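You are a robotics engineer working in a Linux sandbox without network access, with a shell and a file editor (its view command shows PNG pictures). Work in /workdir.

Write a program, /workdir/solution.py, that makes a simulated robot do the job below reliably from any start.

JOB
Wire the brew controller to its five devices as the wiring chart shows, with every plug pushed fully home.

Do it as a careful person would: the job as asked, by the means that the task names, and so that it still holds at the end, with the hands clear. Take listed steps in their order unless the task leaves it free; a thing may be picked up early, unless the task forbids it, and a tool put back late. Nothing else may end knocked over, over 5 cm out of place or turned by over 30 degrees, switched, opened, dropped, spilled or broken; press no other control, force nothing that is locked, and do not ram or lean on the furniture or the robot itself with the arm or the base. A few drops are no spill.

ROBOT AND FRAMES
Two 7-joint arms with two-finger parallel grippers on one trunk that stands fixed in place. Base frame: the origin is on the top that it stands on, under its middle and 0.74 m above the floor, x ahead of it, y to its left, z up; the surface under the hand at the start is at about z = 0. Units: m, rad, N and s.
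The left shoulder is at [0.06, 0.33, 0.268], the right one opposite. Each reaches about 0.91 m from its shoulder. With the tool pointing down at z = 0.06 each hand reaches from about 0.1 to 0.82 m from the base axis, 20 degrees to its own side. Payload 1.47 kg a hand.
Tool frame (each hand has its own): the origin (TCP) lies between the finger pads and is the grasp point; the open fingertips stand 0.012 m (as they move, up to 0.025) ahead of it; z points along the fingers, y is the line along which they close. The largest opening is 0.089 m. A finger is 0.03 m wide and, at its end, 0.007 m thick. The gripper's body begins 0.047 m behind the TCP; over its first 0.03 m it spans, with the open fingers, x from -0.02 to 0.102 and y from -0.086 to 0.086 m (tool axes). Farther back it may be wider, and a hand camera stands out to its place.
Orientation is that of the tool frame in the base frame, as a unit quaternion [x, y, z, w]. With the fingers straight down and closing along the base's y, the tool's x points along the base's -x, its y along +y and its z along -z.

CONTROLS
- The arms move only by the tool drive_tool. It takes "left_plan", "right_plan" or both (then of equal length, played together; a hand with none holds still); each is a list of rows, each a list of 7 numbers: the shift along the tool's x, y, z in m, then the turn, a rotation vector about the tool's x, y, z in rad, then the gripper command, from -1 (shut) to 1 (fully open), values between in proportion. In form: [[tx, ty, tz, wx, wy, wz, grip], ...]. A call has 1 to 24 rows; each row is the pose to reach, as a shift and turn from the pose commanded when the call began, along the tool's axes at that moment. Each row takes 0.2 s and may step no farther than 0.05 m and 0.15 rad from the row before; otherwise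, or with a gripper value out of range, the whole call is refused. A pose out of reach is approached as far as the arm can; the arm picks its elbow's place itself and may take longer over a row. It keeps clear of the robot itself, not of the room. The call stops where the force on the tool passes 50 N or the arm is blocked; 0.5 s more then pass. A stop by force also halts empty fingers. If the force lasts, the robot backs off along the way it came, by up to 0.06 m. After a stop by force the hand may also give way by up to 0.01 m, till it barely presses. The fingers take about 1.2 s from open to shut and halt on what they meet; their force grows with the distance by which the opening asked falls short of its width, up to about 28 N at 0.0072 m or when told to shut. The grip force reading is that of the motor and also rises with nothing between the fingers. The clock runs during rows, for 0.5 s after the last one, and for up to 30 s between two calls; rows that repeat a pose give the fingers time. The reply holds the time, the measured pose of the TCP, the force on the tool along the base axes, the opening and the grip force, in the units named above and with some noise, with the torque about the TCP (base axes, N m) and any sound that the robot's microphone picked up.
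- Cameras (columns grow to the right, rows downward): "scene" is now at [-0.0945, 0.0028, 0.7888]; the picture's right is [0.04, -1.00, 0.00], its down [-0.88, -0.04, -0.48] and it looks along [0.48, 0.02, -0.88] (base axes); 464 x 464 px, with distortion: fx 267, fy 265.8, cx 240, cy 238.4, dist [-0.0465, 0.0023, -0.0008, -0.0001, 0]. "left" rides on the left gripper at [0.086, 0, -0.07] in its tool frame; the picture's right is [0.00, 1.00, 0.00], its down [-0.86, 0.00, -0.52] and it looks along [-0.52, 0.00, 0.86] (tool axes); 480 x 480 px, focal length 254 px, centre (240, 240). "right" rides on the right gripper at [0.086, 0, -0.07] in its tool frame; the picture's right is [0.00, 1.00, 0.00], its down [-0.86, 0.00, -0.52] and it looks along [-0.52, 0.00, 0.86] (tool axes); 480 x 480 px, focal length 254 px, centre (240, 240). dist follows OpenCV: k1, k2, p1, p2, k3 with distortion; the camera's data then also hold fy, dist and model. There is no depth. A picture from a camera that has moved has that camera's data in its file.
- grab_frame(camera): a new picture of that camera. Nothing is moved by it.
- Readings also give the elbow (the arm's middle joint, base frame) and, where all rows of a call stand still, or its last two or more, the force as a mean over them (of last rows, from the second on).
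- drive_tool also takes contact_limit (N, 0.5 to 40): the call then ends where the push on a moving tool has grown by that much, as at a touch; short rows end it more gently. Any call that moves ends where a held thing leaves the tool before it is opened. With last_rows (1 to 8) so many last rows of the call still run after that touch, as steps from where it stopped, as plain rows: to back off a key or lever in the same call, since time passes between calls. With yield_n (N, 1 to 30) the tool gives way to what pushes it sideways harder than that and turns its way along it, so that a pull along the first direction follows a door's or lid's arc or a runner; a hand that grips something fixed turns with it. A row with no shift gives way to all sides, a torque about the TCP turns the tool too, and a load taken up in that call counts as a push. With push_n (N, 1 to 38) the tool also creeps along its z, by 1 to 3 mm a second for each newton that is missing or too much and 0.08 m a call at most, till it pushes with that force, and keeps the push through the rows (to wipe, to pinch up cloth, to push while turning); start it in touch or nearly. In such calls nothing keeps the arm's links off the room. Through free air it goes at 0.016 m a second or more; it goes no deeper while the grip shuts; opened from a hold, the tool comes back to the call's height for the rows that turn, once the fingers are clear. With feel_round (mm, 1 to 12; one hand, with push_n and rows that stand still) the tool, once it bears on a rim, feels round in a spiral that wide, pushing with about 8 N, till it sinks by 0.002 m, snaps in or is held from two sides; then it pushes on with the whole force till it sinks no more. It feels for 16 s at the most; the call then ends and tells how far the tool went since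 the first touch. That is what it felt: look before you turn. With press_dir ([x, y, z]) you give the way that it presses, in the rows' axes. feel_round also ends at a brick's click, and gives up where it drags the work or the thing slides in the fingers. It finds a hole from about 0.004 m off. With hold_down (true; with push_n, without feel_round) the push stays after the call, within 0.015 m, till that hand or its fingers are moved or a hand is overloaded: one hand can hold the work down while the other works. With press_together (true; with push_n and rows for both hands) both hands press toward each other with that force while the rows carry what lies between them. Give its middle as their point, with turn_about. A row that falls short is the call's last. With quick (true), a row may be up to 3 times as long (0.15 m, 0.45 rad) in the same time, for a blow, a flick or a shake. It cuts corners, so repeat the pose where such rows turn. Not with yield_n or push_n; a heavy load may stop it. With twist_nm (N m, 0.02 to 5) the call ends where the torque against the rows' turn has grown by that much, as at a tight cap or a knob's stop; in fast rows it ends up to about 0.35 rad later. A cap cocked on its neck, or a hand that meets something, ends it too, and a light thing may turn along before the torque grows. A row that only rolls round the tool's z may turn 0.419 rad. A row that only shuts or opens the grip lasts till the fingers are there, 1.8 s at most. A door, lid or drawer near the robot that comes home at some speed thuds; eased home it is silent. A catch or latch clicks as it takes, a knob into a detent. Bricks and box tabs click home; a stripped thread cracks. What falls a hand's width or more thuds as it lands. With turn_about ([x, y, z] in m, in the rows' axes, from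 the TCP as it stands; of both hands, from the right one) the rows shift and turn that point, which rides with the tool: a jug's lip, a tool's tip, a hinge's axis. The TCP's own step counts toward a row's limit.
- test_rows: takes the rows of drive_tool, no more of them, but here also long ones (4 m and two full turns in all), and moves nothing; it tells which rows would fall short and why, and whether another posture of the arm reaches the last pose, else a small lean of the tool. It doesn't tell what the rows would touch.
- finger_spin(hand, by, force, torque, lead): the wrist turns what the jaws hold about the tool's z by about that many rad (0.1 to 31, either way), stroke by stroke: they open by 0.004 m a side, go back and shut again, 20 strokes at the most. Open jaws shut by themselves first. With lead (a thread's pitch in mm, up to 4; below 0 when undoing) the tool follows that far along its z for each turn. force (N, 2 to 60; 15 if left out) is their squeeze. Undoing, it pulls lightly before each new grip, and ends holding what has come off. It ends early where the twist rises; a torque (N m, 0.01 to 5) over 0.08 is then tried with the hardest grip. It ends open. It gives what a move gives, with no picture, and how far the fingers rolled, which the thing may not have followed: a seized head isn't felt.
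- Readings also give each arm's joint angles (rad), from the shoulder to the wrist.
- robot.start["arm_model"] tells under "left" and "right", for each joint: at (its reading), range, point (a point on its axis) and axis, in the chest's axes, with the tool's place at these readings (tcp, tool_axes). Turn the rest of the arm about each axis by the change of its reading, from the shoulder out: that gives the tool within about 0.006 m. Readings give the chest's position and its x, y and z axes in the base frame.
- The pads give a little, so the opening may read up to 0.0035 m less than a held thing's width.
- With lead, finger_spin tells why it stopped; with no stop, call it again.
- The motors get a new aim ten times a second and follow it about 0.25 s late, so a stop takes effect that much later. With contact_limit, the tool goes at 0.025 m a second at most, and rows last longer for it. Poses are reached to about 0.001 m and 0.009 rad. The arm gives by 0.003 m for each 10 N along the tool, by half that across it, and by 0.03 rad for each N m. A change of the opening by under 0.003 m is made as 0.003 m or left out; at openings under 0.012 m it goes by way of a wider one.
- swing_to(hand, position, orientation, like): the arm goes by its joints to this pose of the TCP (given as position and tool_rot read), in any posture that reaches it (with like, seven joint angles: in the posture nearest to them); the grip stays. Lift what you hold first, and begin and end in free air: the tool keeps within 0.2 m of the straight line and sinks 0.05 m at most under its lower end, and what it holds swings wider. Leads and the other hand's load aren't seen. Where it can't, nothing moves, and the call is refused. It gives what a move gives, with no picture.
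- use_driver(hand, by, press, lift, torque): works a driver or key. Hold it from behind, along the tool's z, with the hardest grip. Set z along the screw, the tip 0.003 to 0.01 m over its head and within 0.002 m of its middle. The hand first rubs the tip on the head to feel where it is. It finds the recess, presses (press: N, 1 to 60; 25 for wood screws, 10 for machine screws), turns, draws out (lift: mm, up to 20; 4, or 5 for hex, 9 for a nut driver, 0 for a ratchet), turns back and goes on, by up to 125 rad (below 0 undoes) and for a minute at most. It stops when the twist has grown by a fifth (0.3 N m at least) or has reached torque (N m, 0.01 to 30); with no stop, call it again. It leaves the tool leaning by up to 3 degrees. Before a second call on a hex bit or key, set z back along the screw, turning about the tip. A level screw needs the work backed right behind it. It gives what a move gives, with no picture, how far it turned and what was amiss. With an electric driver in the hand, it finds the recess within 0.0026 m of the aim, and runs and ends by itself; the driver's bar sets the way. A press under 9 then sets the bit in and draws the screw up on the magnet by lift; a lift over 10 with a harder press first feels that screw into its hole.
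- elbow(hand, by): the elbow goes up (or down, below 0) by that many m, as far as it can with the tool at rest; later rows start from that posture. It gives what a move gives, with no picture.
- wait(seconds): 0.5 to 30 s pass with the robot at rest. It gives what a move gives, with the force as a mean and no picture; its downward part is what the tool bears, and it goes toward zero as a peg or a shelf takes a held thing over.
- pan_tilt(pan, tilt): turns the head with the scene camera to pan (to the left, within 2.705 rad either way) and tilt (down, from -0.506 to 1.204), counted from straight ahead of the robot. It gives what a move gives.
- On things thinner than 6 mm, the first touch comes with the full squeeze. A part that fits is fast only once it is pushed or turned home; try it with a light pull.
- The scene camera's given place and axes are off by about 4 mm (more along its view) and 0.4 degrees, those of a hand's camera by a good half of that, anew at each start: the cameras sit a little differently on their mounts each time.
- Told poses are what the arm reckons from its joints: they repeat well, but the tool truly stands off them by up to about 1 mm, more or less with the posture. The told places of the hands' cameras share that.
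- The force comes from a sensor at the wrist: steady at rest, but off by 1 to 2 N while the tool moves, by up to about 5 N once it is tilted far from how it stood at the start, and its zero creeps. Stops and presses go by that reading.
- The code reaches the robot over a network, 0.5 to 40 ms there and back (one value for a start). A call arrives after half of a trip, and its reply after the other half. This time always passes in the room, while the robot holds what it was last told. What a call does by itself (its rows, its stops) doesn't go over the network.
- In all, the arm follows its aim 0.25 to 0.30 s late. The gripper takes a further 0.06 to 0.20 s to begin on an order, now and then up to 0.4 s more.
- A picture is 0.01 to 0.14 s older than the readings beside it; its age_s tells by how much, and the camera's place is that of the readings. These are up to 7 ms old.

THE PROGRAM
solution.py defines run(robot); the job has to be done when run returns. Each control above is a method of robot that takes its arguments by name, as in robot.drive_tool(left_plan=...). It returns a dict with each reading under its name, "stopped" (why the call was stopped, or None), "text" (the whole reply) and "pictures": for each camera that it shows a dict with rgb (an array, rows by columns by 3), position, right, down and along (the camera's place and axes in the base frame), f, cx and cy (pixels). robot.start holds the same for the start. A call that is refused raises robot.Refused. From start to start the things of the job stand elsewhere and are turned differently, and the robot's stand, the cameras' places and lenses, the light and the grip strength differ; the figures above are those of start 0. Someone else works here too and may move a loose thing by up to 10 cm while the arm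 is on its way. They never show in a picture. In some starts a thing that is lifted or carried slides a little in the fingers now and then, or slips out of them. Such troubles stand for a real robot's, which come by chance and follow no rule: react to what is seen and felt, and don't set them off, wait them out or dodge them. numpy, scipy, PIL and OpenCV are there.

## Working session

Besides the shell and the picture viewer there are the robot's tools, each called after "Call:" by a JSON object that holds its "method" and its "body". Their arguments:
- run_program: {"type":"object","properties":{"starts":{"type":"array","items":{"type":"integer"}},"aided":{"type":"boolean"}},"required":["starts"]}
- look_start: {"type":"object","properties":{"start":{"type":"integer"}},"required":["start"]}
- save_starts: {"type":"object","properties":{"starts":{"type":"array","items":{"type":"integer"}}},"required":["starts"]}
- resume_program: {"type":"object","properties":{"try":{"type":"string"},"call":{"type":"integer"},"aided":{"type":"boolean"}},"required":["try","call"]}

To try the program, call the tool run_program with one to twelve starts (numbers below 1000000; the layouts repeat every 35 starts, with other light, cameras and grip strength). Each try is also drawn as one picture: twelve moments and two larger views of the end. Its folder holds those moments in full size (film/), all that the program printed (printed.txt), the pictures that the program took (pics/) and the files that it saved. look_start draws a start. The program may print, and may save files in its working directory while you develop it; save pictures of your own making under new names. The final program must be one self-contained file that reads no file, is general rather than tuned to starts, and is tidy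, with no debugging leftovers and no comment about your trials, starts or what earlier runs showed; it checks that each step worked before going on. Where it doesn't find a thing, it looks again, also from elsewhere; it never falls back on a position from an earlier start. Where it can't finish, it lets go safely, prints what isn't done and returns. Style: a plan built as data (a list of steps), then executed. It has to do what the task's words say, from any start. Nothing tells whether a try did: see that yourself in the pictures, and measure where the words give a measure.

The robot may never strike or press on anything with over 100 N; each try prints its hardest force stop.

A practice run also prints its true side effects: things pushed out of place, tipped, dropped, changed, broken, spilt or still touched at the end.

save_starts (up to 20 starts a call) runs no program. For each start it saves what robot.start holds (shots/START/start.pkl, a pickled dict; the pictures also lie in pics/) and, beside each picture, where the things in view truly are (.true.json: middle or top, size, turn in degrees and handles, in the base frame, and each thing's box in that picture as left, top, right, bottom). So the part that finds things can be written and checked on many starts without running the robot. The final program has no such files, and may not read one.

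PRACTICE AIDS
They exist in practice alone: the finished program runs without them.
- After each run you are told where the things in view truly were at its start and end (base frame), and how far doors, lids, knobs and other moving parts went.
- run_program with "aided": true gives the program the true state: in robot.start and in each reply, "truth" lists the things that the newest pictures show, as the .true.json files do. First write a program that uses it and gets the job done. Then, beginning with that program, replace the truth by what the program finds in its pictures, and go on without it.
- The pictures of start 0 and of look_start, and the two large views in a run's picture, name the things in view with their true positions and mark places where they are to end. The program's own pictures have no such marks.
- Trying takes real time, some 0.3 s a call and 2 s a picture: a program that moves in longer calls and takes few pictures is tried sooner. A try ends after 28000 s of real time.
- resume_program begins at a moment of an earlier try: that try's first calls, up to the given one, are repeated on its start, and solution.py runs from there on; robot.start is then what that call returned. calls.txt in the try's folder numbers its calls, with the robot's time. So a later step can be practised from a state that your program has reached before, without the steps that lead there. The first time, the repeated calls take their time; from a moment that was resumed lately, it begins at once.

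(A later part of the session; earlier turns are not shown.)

```bash
cd /workdir && cat parts/30_table.py
```

```text
# ---------------------------------------------------------------- seeing the leads

CELL, FINE_CELL = 0.001, 0.00025


def read(layer, corner, points, beyond=0.0):
    """Values of a map at points; the map's cell (0, 0) lies at the corner."""
    cells = ((points[..., :2] - corner) / CELL)[..., ::-1].astype(np.float32)
    values = cv2.remap(layer, cells.reshape(-1, *cells.shape[-2:]), None, cv2.INTER_LINEAR, borderValue=beyond)
    return values.reshape(points.shape[:-1])


def disc(size):
    return cv2.getStructuringElement(cv2.MORPH_ELLIPSE, (size, size))


def against_table(picture, seen, near):
    """A picture's tones less those of the bare table close by, as brightness, hue and fullness of colour."""
    contrast = picture - np.median(picture[seen & near], 0)
    light, redness, warmth = np.moveaxis(contrast, -1, 0)
    contrast = np.dstack([light, redness - 0.5 * warmth, warmth + 0.3 * light])
    bare = seen & np.all(np.abs(contrast[..., 1:]) < (0.09, 0.22), -1) & (warmth > -0.26)
    weight = cv2.erode(bare.astype(np.uint8), np.ones((3, 3))).astype(np.float32)[..., None]
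    blurred = cv2.GaussianBlur(np.dstack([contrast * weight, weight]), (0, 0), 9)
    return (contrast - blurred[..., :3] / (blurred[..., 3:] + 0.01)) * seen[..., None]


def sort_colours(contrast):
    """For each lead colour, the share of each cell that shows it."""
    def share(strength, least):
        return ramp(strength / np.maximum(cv2.dilate(strength, np.ones((7, 7))), least), 0.3, 0.85)

    light, hue, full = np.moveaxis(cv2.GaussianBlur(contrast, (0, 0), 0.7), -1, 0)
    blue = cv2.dilate(ramp(-full - 0.25 * np.abs(light), 0.56, 0.68), np.ones((5, 5)))
    dark = -full + np.clip(0.4 * (-light - 0.25), 0, np.maximum(-1.5 * full, 0))
    return {"red": share(hue, 0.42),
            "yellow": share(np.minimum(-2 * hue, full), 0.36),
            "blue": share(-full, 0.9) * blue,
            "black": share(dark, 0.46) * ramp(-light, -0.02, 0.1) * (1 - blue),
            "white": share(np.minimum(light, 0.4 * light - 1.3 * full), 0.36) * (1 - blue)}


class Sight:
    """A hand's picture laid on a level plane of the board's frame, as maps of where each lead's colour shows."""

    def __init__(self, view, board, z=PLUG_Z):
        self.view, self.z, self.eye = view, z, board.local(view.eye.p)
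        reach = self.eye[2] - z
        self.corner = np.maximum(self.eye[:2] - reach, (-0.36, -0.5))
        end = np.minimum(self.eye[:2] + reach, (0.08, 0.48))
        cells = mesh(*[np.arange(a, b, CELL) for a, b in zip(self.corner, end)], z)[:, :, 0]
        pixels, x, y = view.project(board.at(cells)), cells[..., 0], cells[..., 1]
        plate = (x > -0.001) & (y > PLATE[2]) & (y < PLATE[3])
        self.seen = view.shows(pixels) & (pixels[..., 1] < FINGER_ROW) & ~plate
        near = np.linalg.norm(self.slant(cells), axis=-1) < 0.8
        self.shares = sort_colours(against_table(tones(view.sample(pixels)), self.seen, near))
        self.whole = {colour: self.mended(colour) for colour in self.shares}
        self.soft = {colour: cv2.GaussianBlur(layer, (0, 0), 1.2) for colour, layer in self.shares.items()}
        self.any_lead = np.max(list(self.soft.values()), 0)

    def mended(self, colour):
        """A colour's map with the gaps filled where other cords run across it."""
        others = sum(layer for other, layer in self.shares.items() if other != colour)
        bridged = cv2.morphologyEx(self.shares[colour], cv2.MORPH_CLOSE, disc(11))
        return np.maximum(self.shares[colour], np.minimum(bridged, cv2.dilate(others, disc(5))))

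    def slant(self, points):
        """How far points seem shifted in the map for each metre that they lie above its plane."""
        return (points[..., :2] - self.eye[:2]) / (self.eye[2] - points[..., 2:])

    def on_plane(self, points):
        return points[..., :2] + (points[..., 2:] - self.z) * self.slant(points)

    def read(self, layer, points, beyond=0.0):
        return read(layer, self.corner, self.on_plane(points), beyond)

    def sees(self, point):
        around = point + mesh((-0.012, 0.0), (-0.012, 0.012), 0).reshape(-1, 3)
        return self.read(self.seen.astype(np.float32), around).min() > 0.5

    def trace_cord(self, colour, plug):
        """Points of the map 4 mm apart along a plug's cord, for as far as it can be followed, also under others."""
        front, here = self.on_plane(plug.at([(0, 0, 0), (-BODY - NECK, 0, 0)]))
        way, bends = np.arctan2(*(here - front)[::-1]), np.linspace(-0.45, 0.45, 19)
        course, found, doubt = [], 0, 0.0
        while len(course) < 62 and doubt < 6:
            rays = np.stack([np.cos(way + bends), np.sin(way + bends)], -1)
            ahead = here + rays[:, None] * np.array([0.004, 0.008, 0.012, 0.016])[:, None]
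            seen = read(self.soft[colour], self.corner, ahead)
            covered = read(self.any_lead, self.corner, ahead) * (found > 3)
            best = (np.maximum(seen, 0.25 * covered) @ (0.4, 0.3, 0.2, 0.1) - 0.2 * np.abs(bends)).argmax()
            here, way, doubt = ahead[best, 0], way + bends[best], doubt + 1 - 0.6 * covered[best, 0]
            course.append(here)
            if seen[best, 0] > 0.35:
                found, doubt = len(course), 0.0
        return np.array(course[:found]).reshape(-1, 2)

    def without(self, plug):
        """The colours' maps less a plug and the first stretch of its cord."""
        def blank(points, size):
            for row, column in np.round((points - self.corner) / CELL).astype(int):
                cv2.circle(keep, (int(column), int(row)), size, 0, -1)

        kind, keep = kind_of(plug.colour), np.ones(self.seen.shape, np.float32)
        body = mesh(np.arange(-BODY, 0.001, 0.003), np.linspace(-0.5, 0.5, 5) * kind.width, (-PLUG_Z, 0, PLUG_Z))
        blank(self.on_plane(plug.pose.at(body.reshape(-1, 3))), 3)
        blank(self.on_plane(plug.pose.at(mesh(np.arange(-BODY - NECK, kind.tip, 0.002), 0, 0)[:, 0, 0])), 7)
        blank(self.trace_cord(plug.colour, plug.pose), 5)
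        masks = {plug.colour: keep}
        alike = {"white": "black", "black": "white"}.get(plug.colour)
        if alike:  # glints and shade on the plug pass for this colour, but unlike a cord they end with the plug
            patches, count = ndimage.label(self.shares[alike] > 0.7)
            runs_on = np.bincount(patches.ravel(), (keep * (patches > 0)).ravel(), count + 1) > 40
            masks[alike] = np.maximum(keep, cv2.dilate(runs_on[patches].astype(np.float32), disc(3)))
        return {colour: layer * masks.get(colour, 1) for colour, layer in self.shares.items()}


# ---------------------------------------------------------------- finding the plugs
# A fit is the (x, y, z, yaw, pitch) of the middle of a plug's body.

@dataclass(eq=False)
class Plug:
    """A plug as seen, with the sight that shows it best; its pose is that of the body's front."""
    colour: str
    fit: np.ndarray
    score: float
    sight: Sight

    def __post_init__(self):
        self.middle = self.fit[:3]
        self.pose = placed(*self.fit) @ placed(BODY / 2, 0, 0)
        self.cord = self.sight.trace_cord(self.colour, self.pose)

    def ray(self):
        """The places where the plug's middle would be if it lay higher than it seems."""
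        return self.middle + np.outer(np.arange(0, 0.036, 0.003), np.r_[-self.sight.slant(self.middle), 1])

    def apart(self, other):
        return np.linalg.norm(self.ray()[:, :2] - other.ray()[:, :2], axis=1).min()


def outline(kind, lean, step=0.001):
    """Points round the middle of a plug, weighted up inside it and down outside; `lean` is its top's offset."""
    points = mesh(np.arange(-0.024, 0.022, step), np.arange(-0.016, 0.0161, step), 0).reshape(-1, 3)
    x, y = points[:, 0], np.abs(points[:, 1])
    outside = np.maximum(x, y - 0.0035)
    for share in (-0.5, 0.25, 1.0):
        beyond = np.abs(points[:, :2] - share * lean) - (BODY / 2, kind.width / 2)
        outside = np.minimum(outside, beyond.max(-1))
    used = (outside < 0.004) & ~((x > 0) & (outside > 0) & (y < kind.tip_width / 2 + 0.001))
    weights = (-np.tanh(outside / 0.001) * np.where(y < 0.003, 0.3, 1.0))[used]
    return points[used], weights / weights.clip(0).sum()


def best_fit(sights, colour, fits, like=None):
    """The fit whose outline covers the colour best, and how well; the outline is that of the fit `like`."""
    fits, scores = fits.reshape(-1, 5), 0.0
    axes = Rotation.from_euler("ZY", fits[:, 3:] * (1, -1)).as_matrix().transpose(0, 2, 1)
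    for sight in sights:
        eye = UP if like is None else placed(*like).local(sight.eye)
        lean = -PLUG_Z * eye[:2] / max(eye[2], 0.6 * np.linalg.norm(eye))
        points, weights = outline(kind_of(colour), lean, 0.002 if len(fits) > 300 else 0.001)
        scores = scores + sight.read(sight.whole[colour], fits[:, None, :3] + points @ axes) @ weights
    return fits[scores.argmax()], scores.max() / len(sights)


def settle(sights, colour, fit):
    """Improves a fit's place and yaw in ever smaller steps."""
    for step in (0.002, 0.0015, 0.001, 0.0007, 0.0004, 0.0002):
        near = step * np.array([0, -1, 1])
        fit, score = best_fit(sights, colour, fit + mesh(near, near, 0, 50 * near, 0), fit)
    return fit, score


def plugs_in(sight, colour, seated):
    """What looks like a loose plug of a colour in one sight; the cord tells which way round each lies."""
    blobs = cv2.GaussianBlur(sight.whole[colour], (0, 0), 4)
    peaks = np.argwhere((blobs > 0.42) & (blobs == ndimage.maximum_filter(blobs, 15)))
    taken = np.array([(x, SOCKETS[socket][0], SOCKET_Z) for socket in seated for x in (-0.02, -0.008)])
    taken = sight.on_plane(taken.reshape(-1, 3))
    near, found = 0.003 * np.arange(-2, 3), []
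    for peak in sorted(peaks, key=lambda peak: -blobs[tuple(peak)])[:12]:
        fits = (*(sight.corner + CELL * peak), 0, 0, 0) + mesh(near, near, PLUG_Z, np.arange(24) * np.pi / 12, 0)
        rough, score = best_fit([sight], colour, fits)
        if score > 0.3 and rough[1] < BELLS_Y and np.all(np.linalg.norm(rough[:2] - taken, axis=1) > 0.0125):
            ways = [Plug(colour, *settle([sight], colour, rough + (0, 0, 0, flip, 0)), sight) for flip in (0, np.pi)]
            found.append(max(ways, key=lambda plug: plug.score + 0.02 * min(len(plug.cord), 10)))
    return [plug for plug in found if plug.score > 0.4 and len(plug.cord) >= 2]


def loose_plugs(sights, colour, seated):
    """The loose plugs of a colour that the sights show, the likeliest first."""
    def merit(plug):
        return plug.score - 0.15 * np.linalg.norm(plug.sight.slant(plug.middle)) + 0.02 * min(len(plug.cord), 8)

    kept = []
    for plug in sorted((plug for sight in sights for plug in plugs_in(sight, colour, seated)), key=merit)[::-1]:
        if all(plug.apart(other) > 0.011 for other in kept):
            kept.append(plug)
    return kept


def measure(sights, plug):
    """A plug's pose from several sights: nose down where its cord is held up, else as high as they agree on."""
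    colour, kind = plug.colour, kind_of(plug.colour)
    good = [sight for sight in sights if sight.sees(plug.middle)] or [plug.sight]

    def found(fit):
        fit, score = settle(good, colour, fit)
        return Plug(colour, fit, score, max(good, key=lambda sight: best_fit([sight], colour, fit, fit)[1]))

    def tilted(z, pitch):
        place = plug.middle[:2] - (z - plug.middle[2]) * plug.sight.slant(plug.middle)
        return found(np.r_[place, z, plug.fit[3], pitch])

    for _ in range(2):
        heights = cord_course(sights, plug)[2:5, 2]
        dip = np.interp(heights.mean() if len(heights) else 0, *NOSE_DIP)
        plug = tilted(max(PLUG_Z, kind.tip * np.sin(dip) + kind.hole[1] / 2 - 0.0005) + BODY / 2 * np.sin(dip), -dip)
    for rise in NOSE_RISE if len(heights) and dip < 0.12 else ():
        rocked = tilted(NECK_WIDTH / 2 + (BODY / 2 + NECK) * np.sin(rise), rise)
        if rocked.score > max(plug.score + 0.04, 0.72):
            plug = rocked
    if plug.score < 0.5:
        higher = np.array([(*middle, plug.fit[3], 0) for middle in plug.ray()])
        raised = found(best_fit(good, colour, higher)[0])
        if raised.score > plug.score + 0.15:
            return raised
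    return plug


def cord_course(sights, plug):
    """Points 4 mm apart along a plug's cord, each at the height at which the other sights show the cord too."""
    heights, options = np.arange(0.0025, 0.07, 0.002), [(0.0, np.zeros((0, 3)))]
    climb = 0.04 * ((heights[:, None] - heights) / 0.002) ** 2
    for sight in sights:
        trace = sight.trace_cord(plug.colour, plug.pose)
        if not len(trace):
            continue
        flat = np.c_[trace, np.full(len(trace), sight.z)][:, None]
        points = flat + (sight.eye - flat) * ((heights - sight.z) / (sight.eye[2] - sight.z))[:, None]
        merits = sum(other.read(other.soft[plug.colour], points) for other in sights) - 2 * heights
        total, earlier = -50 * np.abs(heights - plug.pose.at((-BODY - NECK, 0, 0))[2]), []
        for merit in merits:
            earlier.append((total - climb).argmax(1))
            total = (total - climb).max(1) + merit
        levels = [total.argmax()]
        for choice in earlier[:0:-1]:
            levels.insert(0, choice[levels[0]])
        options.append((total.max() - len(trace), points[np.arange(len(trace)), levels]))
    return max(options, key=lambda option: option[0])[1]


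def plug_at(sights, colour, socket):
    """The plug that sits in a socket, home or not, or None; the sights are laid at the sockets' height."""
    middle = np.array([-BODY / 2, SOCKETS[socket][0], SOCKET_Z])
    sight = min(sights, key=lambda sight: np.linalg.norm(sight.slant(middle)))
    points, weights = outline(kind_of(colour), PLUG_Z * sight.slant(middle))
    rear = points[:, 0] < 0
    spots = middle + mesh(np.arange(-0.016, 0.004, 0.0005), np.arange(-0.002, 0.0021, 0.0005), 0).reshape(-1, 3)
    scores = sight.read(sight.whole[colour], spots[:, None] + points[rear]) @ weights[rear]
    plug = Plug(colour, np.r_[spots[scores.argmax()], 0, 0], scores.max() / weights[rear].clip(0).sum(), sight)
    return plug if plug.score > 0.3 and -plug.pose.p[0] < kind_of(colour).tip else None


def portrait(sights, board, socket):
    """A fine map of the rear of the plug in a socket."""
    y = SOCKETS[socket][0]
    view = min(sights, key=lambda sight: abs(sight.eye[1] - y)).view
    spots = mesh(np.arange(-0.046, -0.008, FINE_CELL), y + np.arange(-0.014, 0.014, FINE_CELL), SOCKET_Z)
    return view.sample(view.project(board.at(spots[:, :, 0])), method=cv2.INTER_CUBIC)


def creepage(then, now, reach=48, rim=12):
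    """How far a plug has come out of its socket between two portraits."""
    match = cv2.matchTemplate(now, then[reach:-rim, rim:-rim], cv2.TM_CCOEFF_NORMED)
    return (reach - match.max(1).argmax()) * FINE_CELL


def pinches(plug):
    """Whether another lead's cord runs right up to the front of a plug that sits in a socket."""
    starts = kind_of(plug.colour).width / 2 + 0.003 * np.arange(4)
    fan = mesh((-1, 1), starts, np.linspace(0, 1.2, 13), np.arange(0.002, 0.026, 0.001))
    side, start, angle, far = np.moveaxis(fan, -1, 0)
    rays = np.stack([-0.002 - far * np.cos(angle), plug.middle[1] + side * (start + far * np.sin(angle)),
                     np.full_like(far, SOCKET_Z)], -1)
    others = [cv2.dilate(layer, disc(3)) for colour, layer in plug.sight.shares.items() if colour != plug.colour]
    return np.percentile([plug.sight.read(layer, rays) for layer in others], 20, axis=-1).max() > 0.85
```

```bash
cd /workdir && cat parts/40_holds.py parts/50_chain.py
```

```text
# ---------------------------------------------------------------- where to take a lead, and where to lay it

@dataclass(eq=False)
class Hold:
    """A way to take a lead, in the board's frame; `back` is how far behind the plug it has the cord."""
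    plug: Plug
    hand: Pose
    width: float
    play: float
    cost: float
    entry: tuple = (0.0, 0.0, 0.0)
    back: float = 0.0
    backwards: bool = False

    @property
    def opening(self):
        return self.width + self.play

    @property
    def firm(self):
        """Whether the plug can be pushed into its socket with this hold; a flat one would roll in a neck hold."""
        return not (self.back or self.backwards or (self.width == NECK_WIDTH and kind_of(self.plug.colour).flat))

    @property
    def entrance(self):
        return self.hand.shifted(self.hand.level.rot @ self.entry)

    @property
    def lookout(self):
        """The hand's pose above the hold from which its camera sees both the hold and the plug."""
        return self.hand.level.at_height(0.15 + 1.2 * min(self.back, 0.1))

    def way_out(self, covered, board, seated):
        """The hand's poses that draw the plug back and lift it, and whether that frees it of a cord that covers it."""
        wanted = 0.055 if self.back else 0.025
        if covered and self.firm:
            wanted = kind_of(self.plug.colour).tip - self.plug.pose.local(self.hand.p)[0] - 0.002
        for pull in (wanted, 0.012, 0.0):
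            pose = self.hand.shifted(self.hand.level.rot @ (pull if self.backwards else -pull, self.entry[1], 0.002))
            if hand_room(pose, self.width, seated) > 0.002 and fold_room(board.at(pose.p)) > 0:
                break
        return [pose, lifted(pose)], pull == wanted or not covered


def lifted(hand):
    """The pose to which a hand rises from the table: back from the board, and high enough to turn."""
    return Pose(np.array([min(hand.p[0], -0.06), hand.p[1], CARRY_Z]), hand.rot)


def hook_of(plugs):
    """The point of a lead's cord that lies farthest behind the row of bells, or None where it passes before them."""
    points = [(x, y) for plug in plugs for x, y in plug.cord if y > BELLS_Y + BELL_WIDTH and x > -0.25]
    return max(points, key=lambda point: point[1], default=None)


def way_over(hand, hook):
    """The hand's poses that peel a hooked cord off the table and carry it across the bells."""
    top = Pose(np.array([max(hook[0], -0.12), hook[1], CLEAR_Z]), hand.rot)
    return [top, top.shifted((0, -0.2, 0))]


def hand_room(hand, opening, seated):
    """The room that a hand leaves to the fixtures and to the plugs in the sockets."""
    parts = [(-0.015, 0.015, opening / 2 + 0.007, -FINGERTIP), (-0.008, 0.008, opening / 2 + 0.014, -0.015),
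             (-0.015, 0.015, opening / 2 + 0.007, 0.015)]
    points = np.concatenate([mesh(np.linspace(x0, x1, 7), np.linspace(-half, half, 11), z).reshape(-1, 3)
                             for x0, x1, half, z in parts + HAND_PARTS])
    x, y, z = hand.at(points).T
    plugs = [(-BODY - NECK - 0.01, 0.0, SOCKETS[socket][0] - 0.009, SOCKETS[socket][0] + 0.009, SOCKET_Z + PLUG_Z)
             for socket in seated]
    room = min(np.max([x0 - x, x - x1, y0 - y, y - y1, z - top], 0).min() for x0, x1, y0, y1, top in FIXTURES + plugs)
    return min(room, z[points[:, 2] > 0].min() - 0.015)


def fold_room(points):
    """How much nearer to a shoulder a hand at these points of the base frame may come."""
    return np.linalg.norm(np.abs(points[..., :2]) - SHOULDER, axis=-1) - FOLDED


def footprint(hand, opening):
    """The spots that the fingers come down on or close over, weighted so that a cord across them sums to about 1."""
    spots = mesh(np.arange(-0.017, 0.0171, CELL), np.arange(-0.024, 0.0241, CELL), 0).reshape(-1, 3)
    weights = np.interp(np.abs(spots[:, 1]) - opening / 2, (0, 0.002, 0.007, 0.009), (1, 0.5, 0.4, 0))
    return hand.level.at(spots), weights / 160


class Clutter:
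    """Where leads lie round a plug, as if seen straight from above: close to the table, and higher up."""
    REACH = 0.24

    def __init__(self, sights, plug):
        self.corner = plug.middle[:2] - self.REACH
        cells = mesh(*[c + np.arange(0, 2 * self.REACH, CELL) for c in self.corner], 0)[:, :, 0]
        layers = [cv2.dilate(np.max(list(sight.without(plug).values()), 0), disc(3)) for sight in sights]
        layers = [np.where(sight.seen, layer, np.float32(2)) for sight, layer in zip(sights, layers)]
        heights = np.arange(0.002, 0.06, 0.002)
        filled = np.array([np.min([sight.read(layer, cells + z * UP, 2) for sight, layer in zip(sights, layers)], 0)
                           for z in heights])
        self.seen = filled[0] <= 1
        filled[filled > 1] = 0
        filled[:6] += 2 * cv2.morphologyEx(filled[2:6].min(0), cv2.MORPH_OPEN, disc(9))
        self.low, self.from_level = filled[:7].max(0), np.maximum.accumulate(filled[::-1])[::-1]

    def above(self, height):
        return self.from_level[np.clip(int(height / 0.002) - 1, 0, len(self.from_level) - 1)]

    def covers(self, hold):
        """Whether another cord lies across the part of the plug that is ahead of the fingers."""
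        plug = hold.plug.pose
        ahead = np.arange(plug.local(hold.entrance.p)[0] + 0.012, kind_of(hold.plug.colour).tip + 0.002, CELL)
        return len(ahead) > 0 and read(self.above(0), self.corner, plug.at(mesh(ahead, 0, 0)[:, 0, 0])).max() > 0.5

    def mess(self, hold):
        """How much is in the way of a hold, less what its entry pushes aside."""
        def amount(layer, hand):
            spots, weights = footprint(hand, hold.opening)
            return read(layer, self.corner, spots) @ weights

        if hold.entry[2]:
            return amount(self.above(0.017), hold.entrance) + amount(self.low, hold.hand)
        layer = self.above(hold.hand.p[2] - FINGERTIP - 0.004)
        return amount(layer, hold.entrance) + 0.1 * amount(layer, hold.hand)


def holds_of(plug, course, roll):
    """The holds on a plug's body and neck, those along its cord, and some of them with the hand turned round."""
    holds = []
    for grip, cost in GRIPS.items():
        width = kind_of(plug.colour).width if grip > -BODY - NECK else NECK_WIDTH
        lean = min(plug.pose.pitch - np.clip(plug.pose.pitch, -0.35, 16 * (max(GRIPS) - grip)), min(NOSE_RISE))
        hand = placed(*plug.pose.at((grip, 0, 0)), plug.pose.yaw, lean, roll)
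        corner = np.abs(hand.rot[2]) @ (0.015, (width + max(PLAYS)) / 2 + 0.007, FINGERTIP)
        height = corner + max(0.0026 - 0.004 * max(abs(lean), abs(roll)), plug.middle[2] - 0.022)
        hand = hand @ placed(0, 0, (height - hand.p[2]) / hand.rot[2, 2])
        holds += [Hold(plug, hand, width, play, cost + tight + detour, entry)
                  for play, tight in PLAYS.items() for entry, detour in ENTRIES.items()]
    course = np.vstack([plug.pose.at([(-BODY - NECK + x, 0, 0) for x in (0.004, 0)]), course])
    for index in range(5, len(course) - 7, 2):
        (x, y, z), way = course[index - 3:index + 4].mean(0), course[index - 3] - course[index + 3]
        hand = placed(x, y, FINGERTIP + max(0.0005, z - 0.011), np.arctan2(way[1], way[0]))
        cost = 0.03 * index + 20 * abs(way[2])
        holds.append(Hold(plug, hand, CORD_WIDTH, max(PLAYS), cost, back=NECK + 0.004 * index))
    half_turn = placed(0, 0, 0, np.pi)
    return holds + [replace(hold, hand=hold.hand @ half_turn, cost=hold.cost + 1, backwards=True)
                    for hold in holds if not any(hold.entry)]


def free_place(clutter, hold, wish, board, seated):
    """The hand's pose that lays a held plug on bare table, shifted about as wished and turned towards the board."""
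    plug = hold.plug.pose.level
    room = ndimage.distance_transform_edt(clutter.seen & (clutter.above(0) < 0.4)).astype(np.float32) * CELL
    most = 0.5 if hold.back else 1.2
    turned = Pose(plug.p, heading(plug.yaw - np.clip(plug.yaw, -most, most) * np.any(wish)))
    hand = turned @ plug.inverse() @ (hold.hand.at_height(FINGERTIP + 0.0005) if hold.back else hold.hand)
    shifts = mesh(np.arange(-0.12, 0.121, 0.005), np.arange(-0.12, 0.121, 0.005), 0).reshape(-1, 3)
    fronts = plug.p + shifts
    clear = np.min([read(room, clutter.corner, turned.at((x, 0, 0)) + shifts) for x in (0.005, -0.015, -0.035)], 0)
    cost = 60 * np.maximum(0.02 - clear, 0) + 15 * np.linalg.norm(shifts - wish, axis=1)
    cost += 25 * np.maximum(fronts[:, 0] + 0.045, 0) + 30 * np.maximum(np.abs(fronts[:, 1] + 0.01) - 0.32, 0)
    cost += 60 * np.maximum(0.02 - fold_room(board.at(hand.p + shifts)), 0) + 30 * np.maximum(-0.2 - fronts[:, 0], 0)
    cost += 40 * np.maximum(0.22 - board.at(hand.p + shifts)[:, 0], 0)
    for socket in set(seated) & set(WIRING[hold.plug.colour]):
        stretch = np.linalg.norm((hand.p + shifts)[:, :2] - (0, SOCKETS[socket][0]), axis=1)
        cost += 40 * np.maximum(stretch + hold.back + 0.13 - CORD_LENGTH, 0)
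    places = (hand.shifted(shifts[index]) for index in np.argsort(cost))
    return next((place for place in places if hand_room(place, hold.opening, seated) > 0.008), hold.hand)


# ---------------------------------------------------------------- the plan

LOOSE, HALF_IN, PINCHING, HOME = "not in", "not fully home in", "pinching a cord at", "home in"


@dataclass(eq=False)
class Step:
    """One plug of a lead that is to go into one socket."""
    colour: str
    socket: str
    state: str = LOOSE
    offered: bool = False  # the plug has been put to the socket, so it may be in it
    clicked: bool = False
    leeway: float = 0.0027  # a plug that seems to stand out by more is pushed again
    portrait: np.ndarray = None  # how the plug looked when it had just been pushed home
    plug: Plug = None
    hook: tuple = None  # where the cord runs behind a bell, which it would drag along
    tries: int = 0
    shifts: int = 0
    pulls: int = 0
    topples: int = 0
    roll: float = 0.0  # how far the hand leans sideways to take a flat plug that has rolled
    urgency: int = 0
    failed_holds: list = field(default_factory=list)

    @property
    def misses(self):
        """The tries so far that have got the plug nowhere."""
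        return self.tries - self.shifts

    def fall_back(self):
        """Notes that the socket has been found empty."""
        self.state, self.offered, self.clicked = LOOSE, False, False

    def compare(self, now):
        """Keeps the first portrait of a seated plug, and notes if a later one shows it tugged out a little."""
        if self.state == HOME and self.portrait is None:
            self.portrait = now
        elif self.state == HOME and creepage(self.portrait, now) > MOST_CREEP:
            say('  crept', self.socket, creepage(self.portrait, now))  # DEV
            self.state = HALF_IN
        if self.state != HOME:
            self.portrait = None

    def lean_otherwise(self):
        """Goes on to the next way of leaning the hand; tells whether one was left."""
        self.roll = {0.0: SIDE_LEAN, SIDE_LEAN: -SIDE_LEAN, -SIDE_LEAN: 0.0}[self.roll]
        return self.roll != 0

    def shift_wanted(self):
        """Away from the board and a little towards the socket, which keeps the cord from twisting."""
        aside = -0.1 if self.hook else np.clip(SOCKETS[self.socket][0] - self.plug.middle[1], -0.02, 0.02)
        return np.array([-0.045, aside, 0]) * (1 + 0.4 * self.shifts)


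def drape(first, second):
    """The likely course of a cord between two plugs."""
    t = np.linspace(0, 1, 40)[:, None]
    weights = np.hstack([(1 - t) ** 3, 3 * t * (1 - t) ** 2, 3 * t * t * (1 - t), t ** 3])
    for reach in np.arange(0.02, 0.3, 0.01):
        ends = [end.at([(0, 0, 0), (-BODY - NECK - reach, 0, 0)])[:, :2] for end in (first, second)]
        course = weights @ np.vstack([ends[0], ends[1][::-1]])
        if np.linalg.norm(np.diff(course, axis=0), axis=1).sum() > CORD_LENGTH + BODY:
            break
    return course


def covered(plug):
    """For each lead, how much of it lies over a plug."""
    spots, weights = footprint(plug.pose @ placed(max(GRIPS), 0, 0), 0.026)
    return {colour: plug.sight.read(layer, spots) @ weights for colour, layer in plug.sight.without(plug).items()}


def riders(plug):
    """The leads that lie across a plug's cord and would be dragged along with it."""
    return {colour for colour, layer in plug.sight.soft.items() if colour != plug.colour and len(plug.cord)
            and read(layer, plug.sight.corner, plug.cord[:50]).max() > 0.55}


def easiest_order(steps):
    """The steps in the order that leaves each plug least covered by cords when its turn comes."""
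    leads = {colour: frozenset(step for step in steps if step.colour == colour) for colour in WIRING}
    lying, riding = {step: covered(step.plug) for step in steps}, {step: riders(step.plug) for step in steps}

    @lru_cache(None)
    def course(colour, left):
        loose = {step.socket: step.plug.pose for step in left}
        return drape(*[loose.get(socket) or placed(0, SOCKETS[socket][0], 0) for socket in WIRING[colour]])

    @lru_cache(None)
    def cover(step, colour, left):
        if left == leads[colour]:
            return min(1.3 * lying[step][colour], 1.0)
        cord, upset = course(colour, left), 0.0
        if colour == step.colour:
            twisted = cord[0, 1] < cord[-1, 1]
            upset = 5 * max(np.linalg.norm(cord[0] - cord[-1]) - 0.15, 0) + 0.3 * twisted
            cord = cord[15:] if step.socket == WIRING[colour][0] else cord[:-15]
        near = np.interp(np.linalg.norm(cord - step.plug.middle[:2], axis=1).min(), (0.02, 0.06), (1, 0))
        return upset + near * np.interp(step.plug.middle[0], (-0.12, -0.06), (0.9, 1.2))

    @lru_cache(None)
    def best(left):
        options = []
        for step in (step for step in steps if step in left):
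            cost, order = best(left - {step})
            cost = 0.97 * cost + sum(cover(step, colour, left & leads[colour]) for colour in WIRING)
            cost += 0.3 * sum(other.colour in riding[step] for other in left)
            cost += 50 * any(other.hook for other in left & leads[step.colour] - {step})
            cost += 0.12 * sum(len(left & lead) == 1 for lead in leads.values() if step not in lead)
            options.append((cost - 0.1 * len(left) * step.urgency, [step] + order))
        return min(options, key=lambda option: option[0], default=(0.0, []))

    return best(frozenset(steps))[1]


# ---------------------------------------------------------------- postures

class Chain:
    """An arm's joints, to foresee which posture a move will lead to."""

    def __init__(self, start, side):
        model, chest = start["arm_model"][side], np.array(start["chest position"])
        self.zero = np.array(model["at"])
        self.points = np.array(model["point"]) + chest
        self.axes = np.array([unit(np.array(a)) for a in model["axis"]])
        self.tool = Pose(model["tcp"] + chest, Rotation.from_matrix(np.array(model["tool_axes"]).T).as_matrix() @ DOWN)
        self.low, self.high = (np.array(model["range"]) + (0.03, -0.03)).T
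        self.sense = self.axes[0, 2]

    def forward(self, q):
        """The tool's pose, and a point and the direction of each joint's axis."""
        rot, shift, points, axes = np.eye(3), np.zeros(3), [], []
        for point, axis, angle in zip(self.points, self.axes, q - self.zero):
            points.append(rot @ point + shift)
            axes.append(rot @ axis)
            rot = rot @ turn(axis, angle)
            shift = points[-1] - rot @ point
        return Pose(shift, rot) @ self.tool, np.array(points), np.array(axes)

    def linearise(self, q, goal):
        tool, points, axes = self.forward(q)
        error = np.r_[goal.p - tool.p, rotvec(goal.rot @ tool.rot.T)]
        return np.vstack([np.cross(axes, tool.p - points).T, axes.T]), error

    def solve(self, q, goal, limited=True):
        """The posture nearest to q that reaches the goal, or None."""
        for _ in range(40):
            jac, error = self.linearise(q, goal)
            if np.abs(error).max() < 3e-4:
                return q
            free = np.ones(7)
            for _ in range(2):
                step = free * (jac.T @ np.linalg.solve((jac * free) @ jac.T + 1e-5 * np.eye(6), error))
                stuck = ((q <= self.low) & (step < 0)) | ((q >= self.high) & (step > 0))
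                if not (limited and stuck.any()):
                    break
                free[stuck] = 0
            q = q + step * min(1.0, 0.3 / (np.abs(step).max() + 1e-9))
            if limited:
                q = np.clip(q, self.low, self.high)
        return None

    def trace(self, q, poses):
        """The postures along straight moves through the poses, or None."""
        trail, here = [q], self.forward(q)[0]
        for goal in poses:
            far, angle = here.distance(goal)
            for share in np.linspace(0, 1, 2 + int(max(far / 0.04, angle / 0.15)))[1:]:
                q = self.solve(q, here.towards(goal, share))
                if q is None or np.abs(q - trail[-1]).max() > 0.7:
                    return None
                trail.append(q)
            here = goal
        return trail

    def postures(self, goal):
        """Elbow-up postures that reach the goal: the wrist either way round, the elbow leaning more or less."""
        way = goal.p - self.points[0]
        towards = self.sense * np.arctan2(way[1], way[0])
        found = []
        for seed in ([towards, 0.1, 0, 2.3, 0, 0.7, np.pi], [towards, 0.5, 0, 1.7, np.pi, -0.9, 0]):
            middle = self.solve(np.array(seed), goal, limited=False)
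            if middle is not None:
                found += [middle] + self.leanings(middle, goal, 1) + self.leanings(middle, goal, -1)
        found = [np.r_[wrap(q[:3]), q[3], wrap(q[4:])] for q in found]
        return [q for q in found if np.all((q > self.low) & (q < self.high))]

    def leanings(self, q, goal, sign):
        """Postures met while the elbow swings to one side and the tool stays."""
        found, way = [], sign * np.eye(7)[0]
        first = last = self.forward(q)[1][3]
        for _ in range(30):
            null = np.linalg.svd(self.linearise(q, goal)[0])[2][-1]
            way = null * np.sign(null @ way)
            q = self.solve(q + 0.15 * way, goal, limited=False)
            if q is None:
                break
            elbow = self.forward(q)[1][3]
            if np.linalg.norm(elbow - first) > 0.18:
                break
            if np.linalg.norm(elbow - last) > 0.02:
                found.append(q)
                last = elbow
        return found

    def clearance(self, q, board):
        """Room between the arm's widest parts and the side wall."""
        tool, points, axes = self.forward(q)
        parts = [points[3] - 0.09 * self.sense * axes[3], points[5] - 0.07 * self.sense * axes[5],
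                 points[6], *tool.at([(-0.07, 0, 0.08), (0, 0.04, 0.02), (0, -0.04, 0.02)])]
        return board.local(parts)[:, 1].min() - WALL_Y - 0.057

    def swings_clear(self, postures, board):
        """Whether swings through the postures keep off the wall and above all that is on the table."""
        least = min(0.012, self.clearance(postures[0], board) - 0.002)
        for here, there in zip(postures, postures[1:]):
            for q in np.linspace(here, there, 3 + int(np.abs(there - here).max() / 0.15))[1:-1]:
                x, _, z = board.local(self.forward(q)[0].at(HAND_CORNERS)).T
                if self.clearance(q, board) < least or np.any(z < np.interp(x, *SKYLINE)):
                    return False
        return True

    def strain(self, trail, board):
        """What speaks against a run of postures; infinite where it can't be done."""
        if trail is None:
            return np.inf
        q = np.array(trail)
        room = min(self.clearance(posture, board) for posture in q)
        across = max(self.sense * self.forward(posture)[0].p[1] for posture in (q[0], q[-1]))
        straightest, tightest = q[:, 3].min(), q[:, 3].max()
        flipping = len(q) > 1 and np.abs(q[:, 5]).min() < 0.15
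        if room < 0.015 or across > FARTHEST_ACROSS or straightest < 0.75 or tightest > 3.115 or flipping:
            return np.inf
        lean = max(0.0, 0.5 - self.forward(q[-1])[1][3, 2])
        return (30 * max(0.0, 0.06 - room) + 1.5 * max(0.0, 1.4 - straightest) + 6 * max(0.0, tightest - 3.0)
                + 3 * lean + 4 * max(0.0, np.abs(q[:, [4, 6]]).max() - 2.85) + 0.3 * (q[0, 5] < 0)
                + 15 * max(0.0, across - 0.1) + 0.3 * across
                + 0.05 * np.abs(q[:, 2]).max() + 0.1 * np.abs(np.diff(q[:, :3], axis=0)).sum())
```

```bash
cd /workdir && cat parts/55_arm.py
```

```text
# ---------------------------------------------------------------- moving an arm

class Setback(Exception):
    """A step went wrong and has to be tried anew."""


class Arm:
    """One arm with its latest readings; its poses are in the base frame."""

    def __init__(self, robot, side):
        self.robot, self.side = robot, side
        self.chain = Chain(robot.start, side)
        self.rest = np.array(REST[side])
        self.mount = np.zeros(6)
        self.opening, self.closed_on = WIDEST, 0.0
        self.heard, self.balked = [], []
        self.take(robot.start)
        self.unloaded = self.force

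    @property
    def holding(self):
        return self.opening == 0 and self.gap > 0.002

    def take(self, reply):
        """Keeps the readings of a reply and tells why the call was stopped, if it was."""
        def reading(name):
            return np.array(reply[f"{self.side}_{name}"], float)

        self.pose = Pose(reading("position"), Rotation.from_quat(reading("tool_rot")).as_matrix() @ DOWN)
        self.force, self.torque = reading("ft_force"), reading("torque")
        self.gap, self.joints = float(reading("finger_gap")), reading("joint angles")
        self.heard += [line for line in reply["text"].splitlines() if "heard" in line]
        return reply["stopped"]

    def call(self, control, **arguments):
        try:
            return self.take(control(**arguments))
        except self.robot.Refused as refusal:
            raise Setback(str(refusal)) from None

    def look(self):
        reply = self.robot.grab_frame(camera=self.side)
        return View(reply["pictures"][self.side], self.side, self.mount)

    def drive(self, poses, **options):
        grip = float(np.clip(2 * self.opening / WIDEST - 1, -1, 1))
        far, angle = self.pose.distance(poses[0])
        lead_in = np.linspace(0, 1, 2 + int(max(far / 0.04, angle / 0.12)))[1:-1]
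        steps = [self.pose.inverse() @ pose for pose in [self.pose.towards(poses[0], s) for s in lead_in] + poses]
        rows = [[*(DOWN @ step.p).tolist(), *(DOWN @ rotvec(step.rot)).tolist(), grip] for step in steps]
        return self.call(self.robot.drive_tool, **{f"{self.side}_plan": rows}, **options)

    def glide(self, goal, speed=0.15, **options):
        """A straight move that starts and ends gently; tells why it was stopped, if it was."""
        far, angle = self.pose.distance(goal)
        rows = max(far / (0.2 * speed), angle / 0.09)
        calls = 1 + int(rows / 22)
        shares = np.linspace(0, 1, 2 + int(rows / calls))[1:]
        for left in range(calls, 0, -1):
            stop = self.drive([self.pose.towards(goal, s * s * (3 - 2 * s) / left) for s in shares], **options)
            if stop:
                return stop
        return None

    def move(self, goal, speed=0.15, within=0.003):
        """Goes through free air and corrects what is left over."""
        for _ in range(4):
            if self.glide(goal, speed):
                raise Setback("the hand met something on its way")
            far, angle = self.pose.distance(goal)
            if far < within and angle < 10 * within:
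                return
        if far > within + 0.003 or angle > 0.04:
            raise Setback("the hand falls short of its goal")

    def creep(self, goal, limit=5.0):
        """Goes slowly where something may be in the way; tells whether it got there without a lasting load."""
        for _ in range(3):
            if not self.glide(goal, 0.08, contact_limit=limit) or np.linalg.norm(self.force - self.unloaded) > 1.6:
                break
        return self.pose.distance(goal)[0] < 0.005

    def fingers(self, opening):
        self.opening = opening
        self.drive([self.pose] * 2)
        self.closed_on = self.gap

    def swing(self, goal):
        """Goes by the joints to a posture, in parts so short that the way is the foreseen one."""
        for q in np.linspace(self.joints, goal, 2 + int(np.abs(goal - self.joints).max() / 1.3))[1:]:
            pose = self.chain.forward(q)[0]
            if self.call(self.robot.swing_to, hand=self.side, position=pose.p.tolist(), like=q.tolist(),
                         orientation=Rotation.from_matrix(pose.rot @ DOWN).as_quat().tolist()):
                raise Setback("the arm met something in a swing")
        self.unloaded = self.force

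    def route(self, goal, board):
        """Postures that lead clear of the room to the given one, or None."""
        def raised(q):
            return np.r_[RAISED, q[4], np.copysign(1.3, q[5]), q[6]]

        tucked = self.joints + (-0.5, 0, 0.5, 0, 0, 0, 0)
        for first in ([], [tucked], [raised(self.joints)]):
            for last in ([goal], [raised(goal), goal]):
                if self.chain.swings_clear([self.joints, *first, *last], board):
                    return first + last
        return None

    def best_route(self, poses, board):
        """The easiest way to the first pose from which straight moves lead through the others, and its cost."""
        options = [(self.chain.strain(self.chain.trace(q, poses[1:]), board) + 0.03 * np.abs(q - self.joints).sum()
                    + 2 * sum(np.abs(q - balked).max() < 0.8 for balked in self.balked), q)
                   for q in self.chain.postures(poses[0])]
        for cost, q in sorted(options, key=lambda option: option[0]):
            route = self.route(q, board) if cost < np.inf else None
            if route:
                return cost, route
        return np.inf, None

    def follow(self, route):
        if route is None:
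            raise Setback("there is no clear way for the arm")
        try:
            for q in route:
                self.swing(q)
        except Setback:
            self.balked.append(route[-1])
            raise

    def rise(self, board, height=SWING_Z, attempts=10):
        """Goes straight up, and works free of whatever holds the arm back."""
        for attempt in range(attempts):
            if self.pose.p[2] > height - 0.01:
                return
            stop = self.glide(self.pose.at_height(height), 0.1, contact_limit=4 + attempt // 3)
            if not stop:
                return
            if "blocked" in stop:
                self.call(self.robot.elbow, hand=self.side, by=0.05)
            self.give_way(board)
        raise Setback("the hand can't rise")

    def give_way(self, board):
        """Follows the pull of a cord that has come taut round the fingers, or backs off what they rub on."""
        hand, pull = board.inverse() @ self.pose, (self.force - self.unloaded) @ board.rot
        say('  snag', self.robot.n, hand.p, pull)  # DEV
        goal = hand.shifted(0.04 * pull / max(np.linalg.norm(pull), 3.0))
        goal.p[0] = min(goal.p[0], max(hand.p[0], -0.055))
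        goal.p[2] = max(goal.p[2], np.clip(hand.p[2], 0.045, 0.11))
        self.glide(board @ goal, 0.08, contact_limit=8)

    def retire(self, board):
        if np.abs(self.joints - self.rest).max() > 0.15:
            self.rise(board)
            self.follow(self.route(self.rest, board))
```

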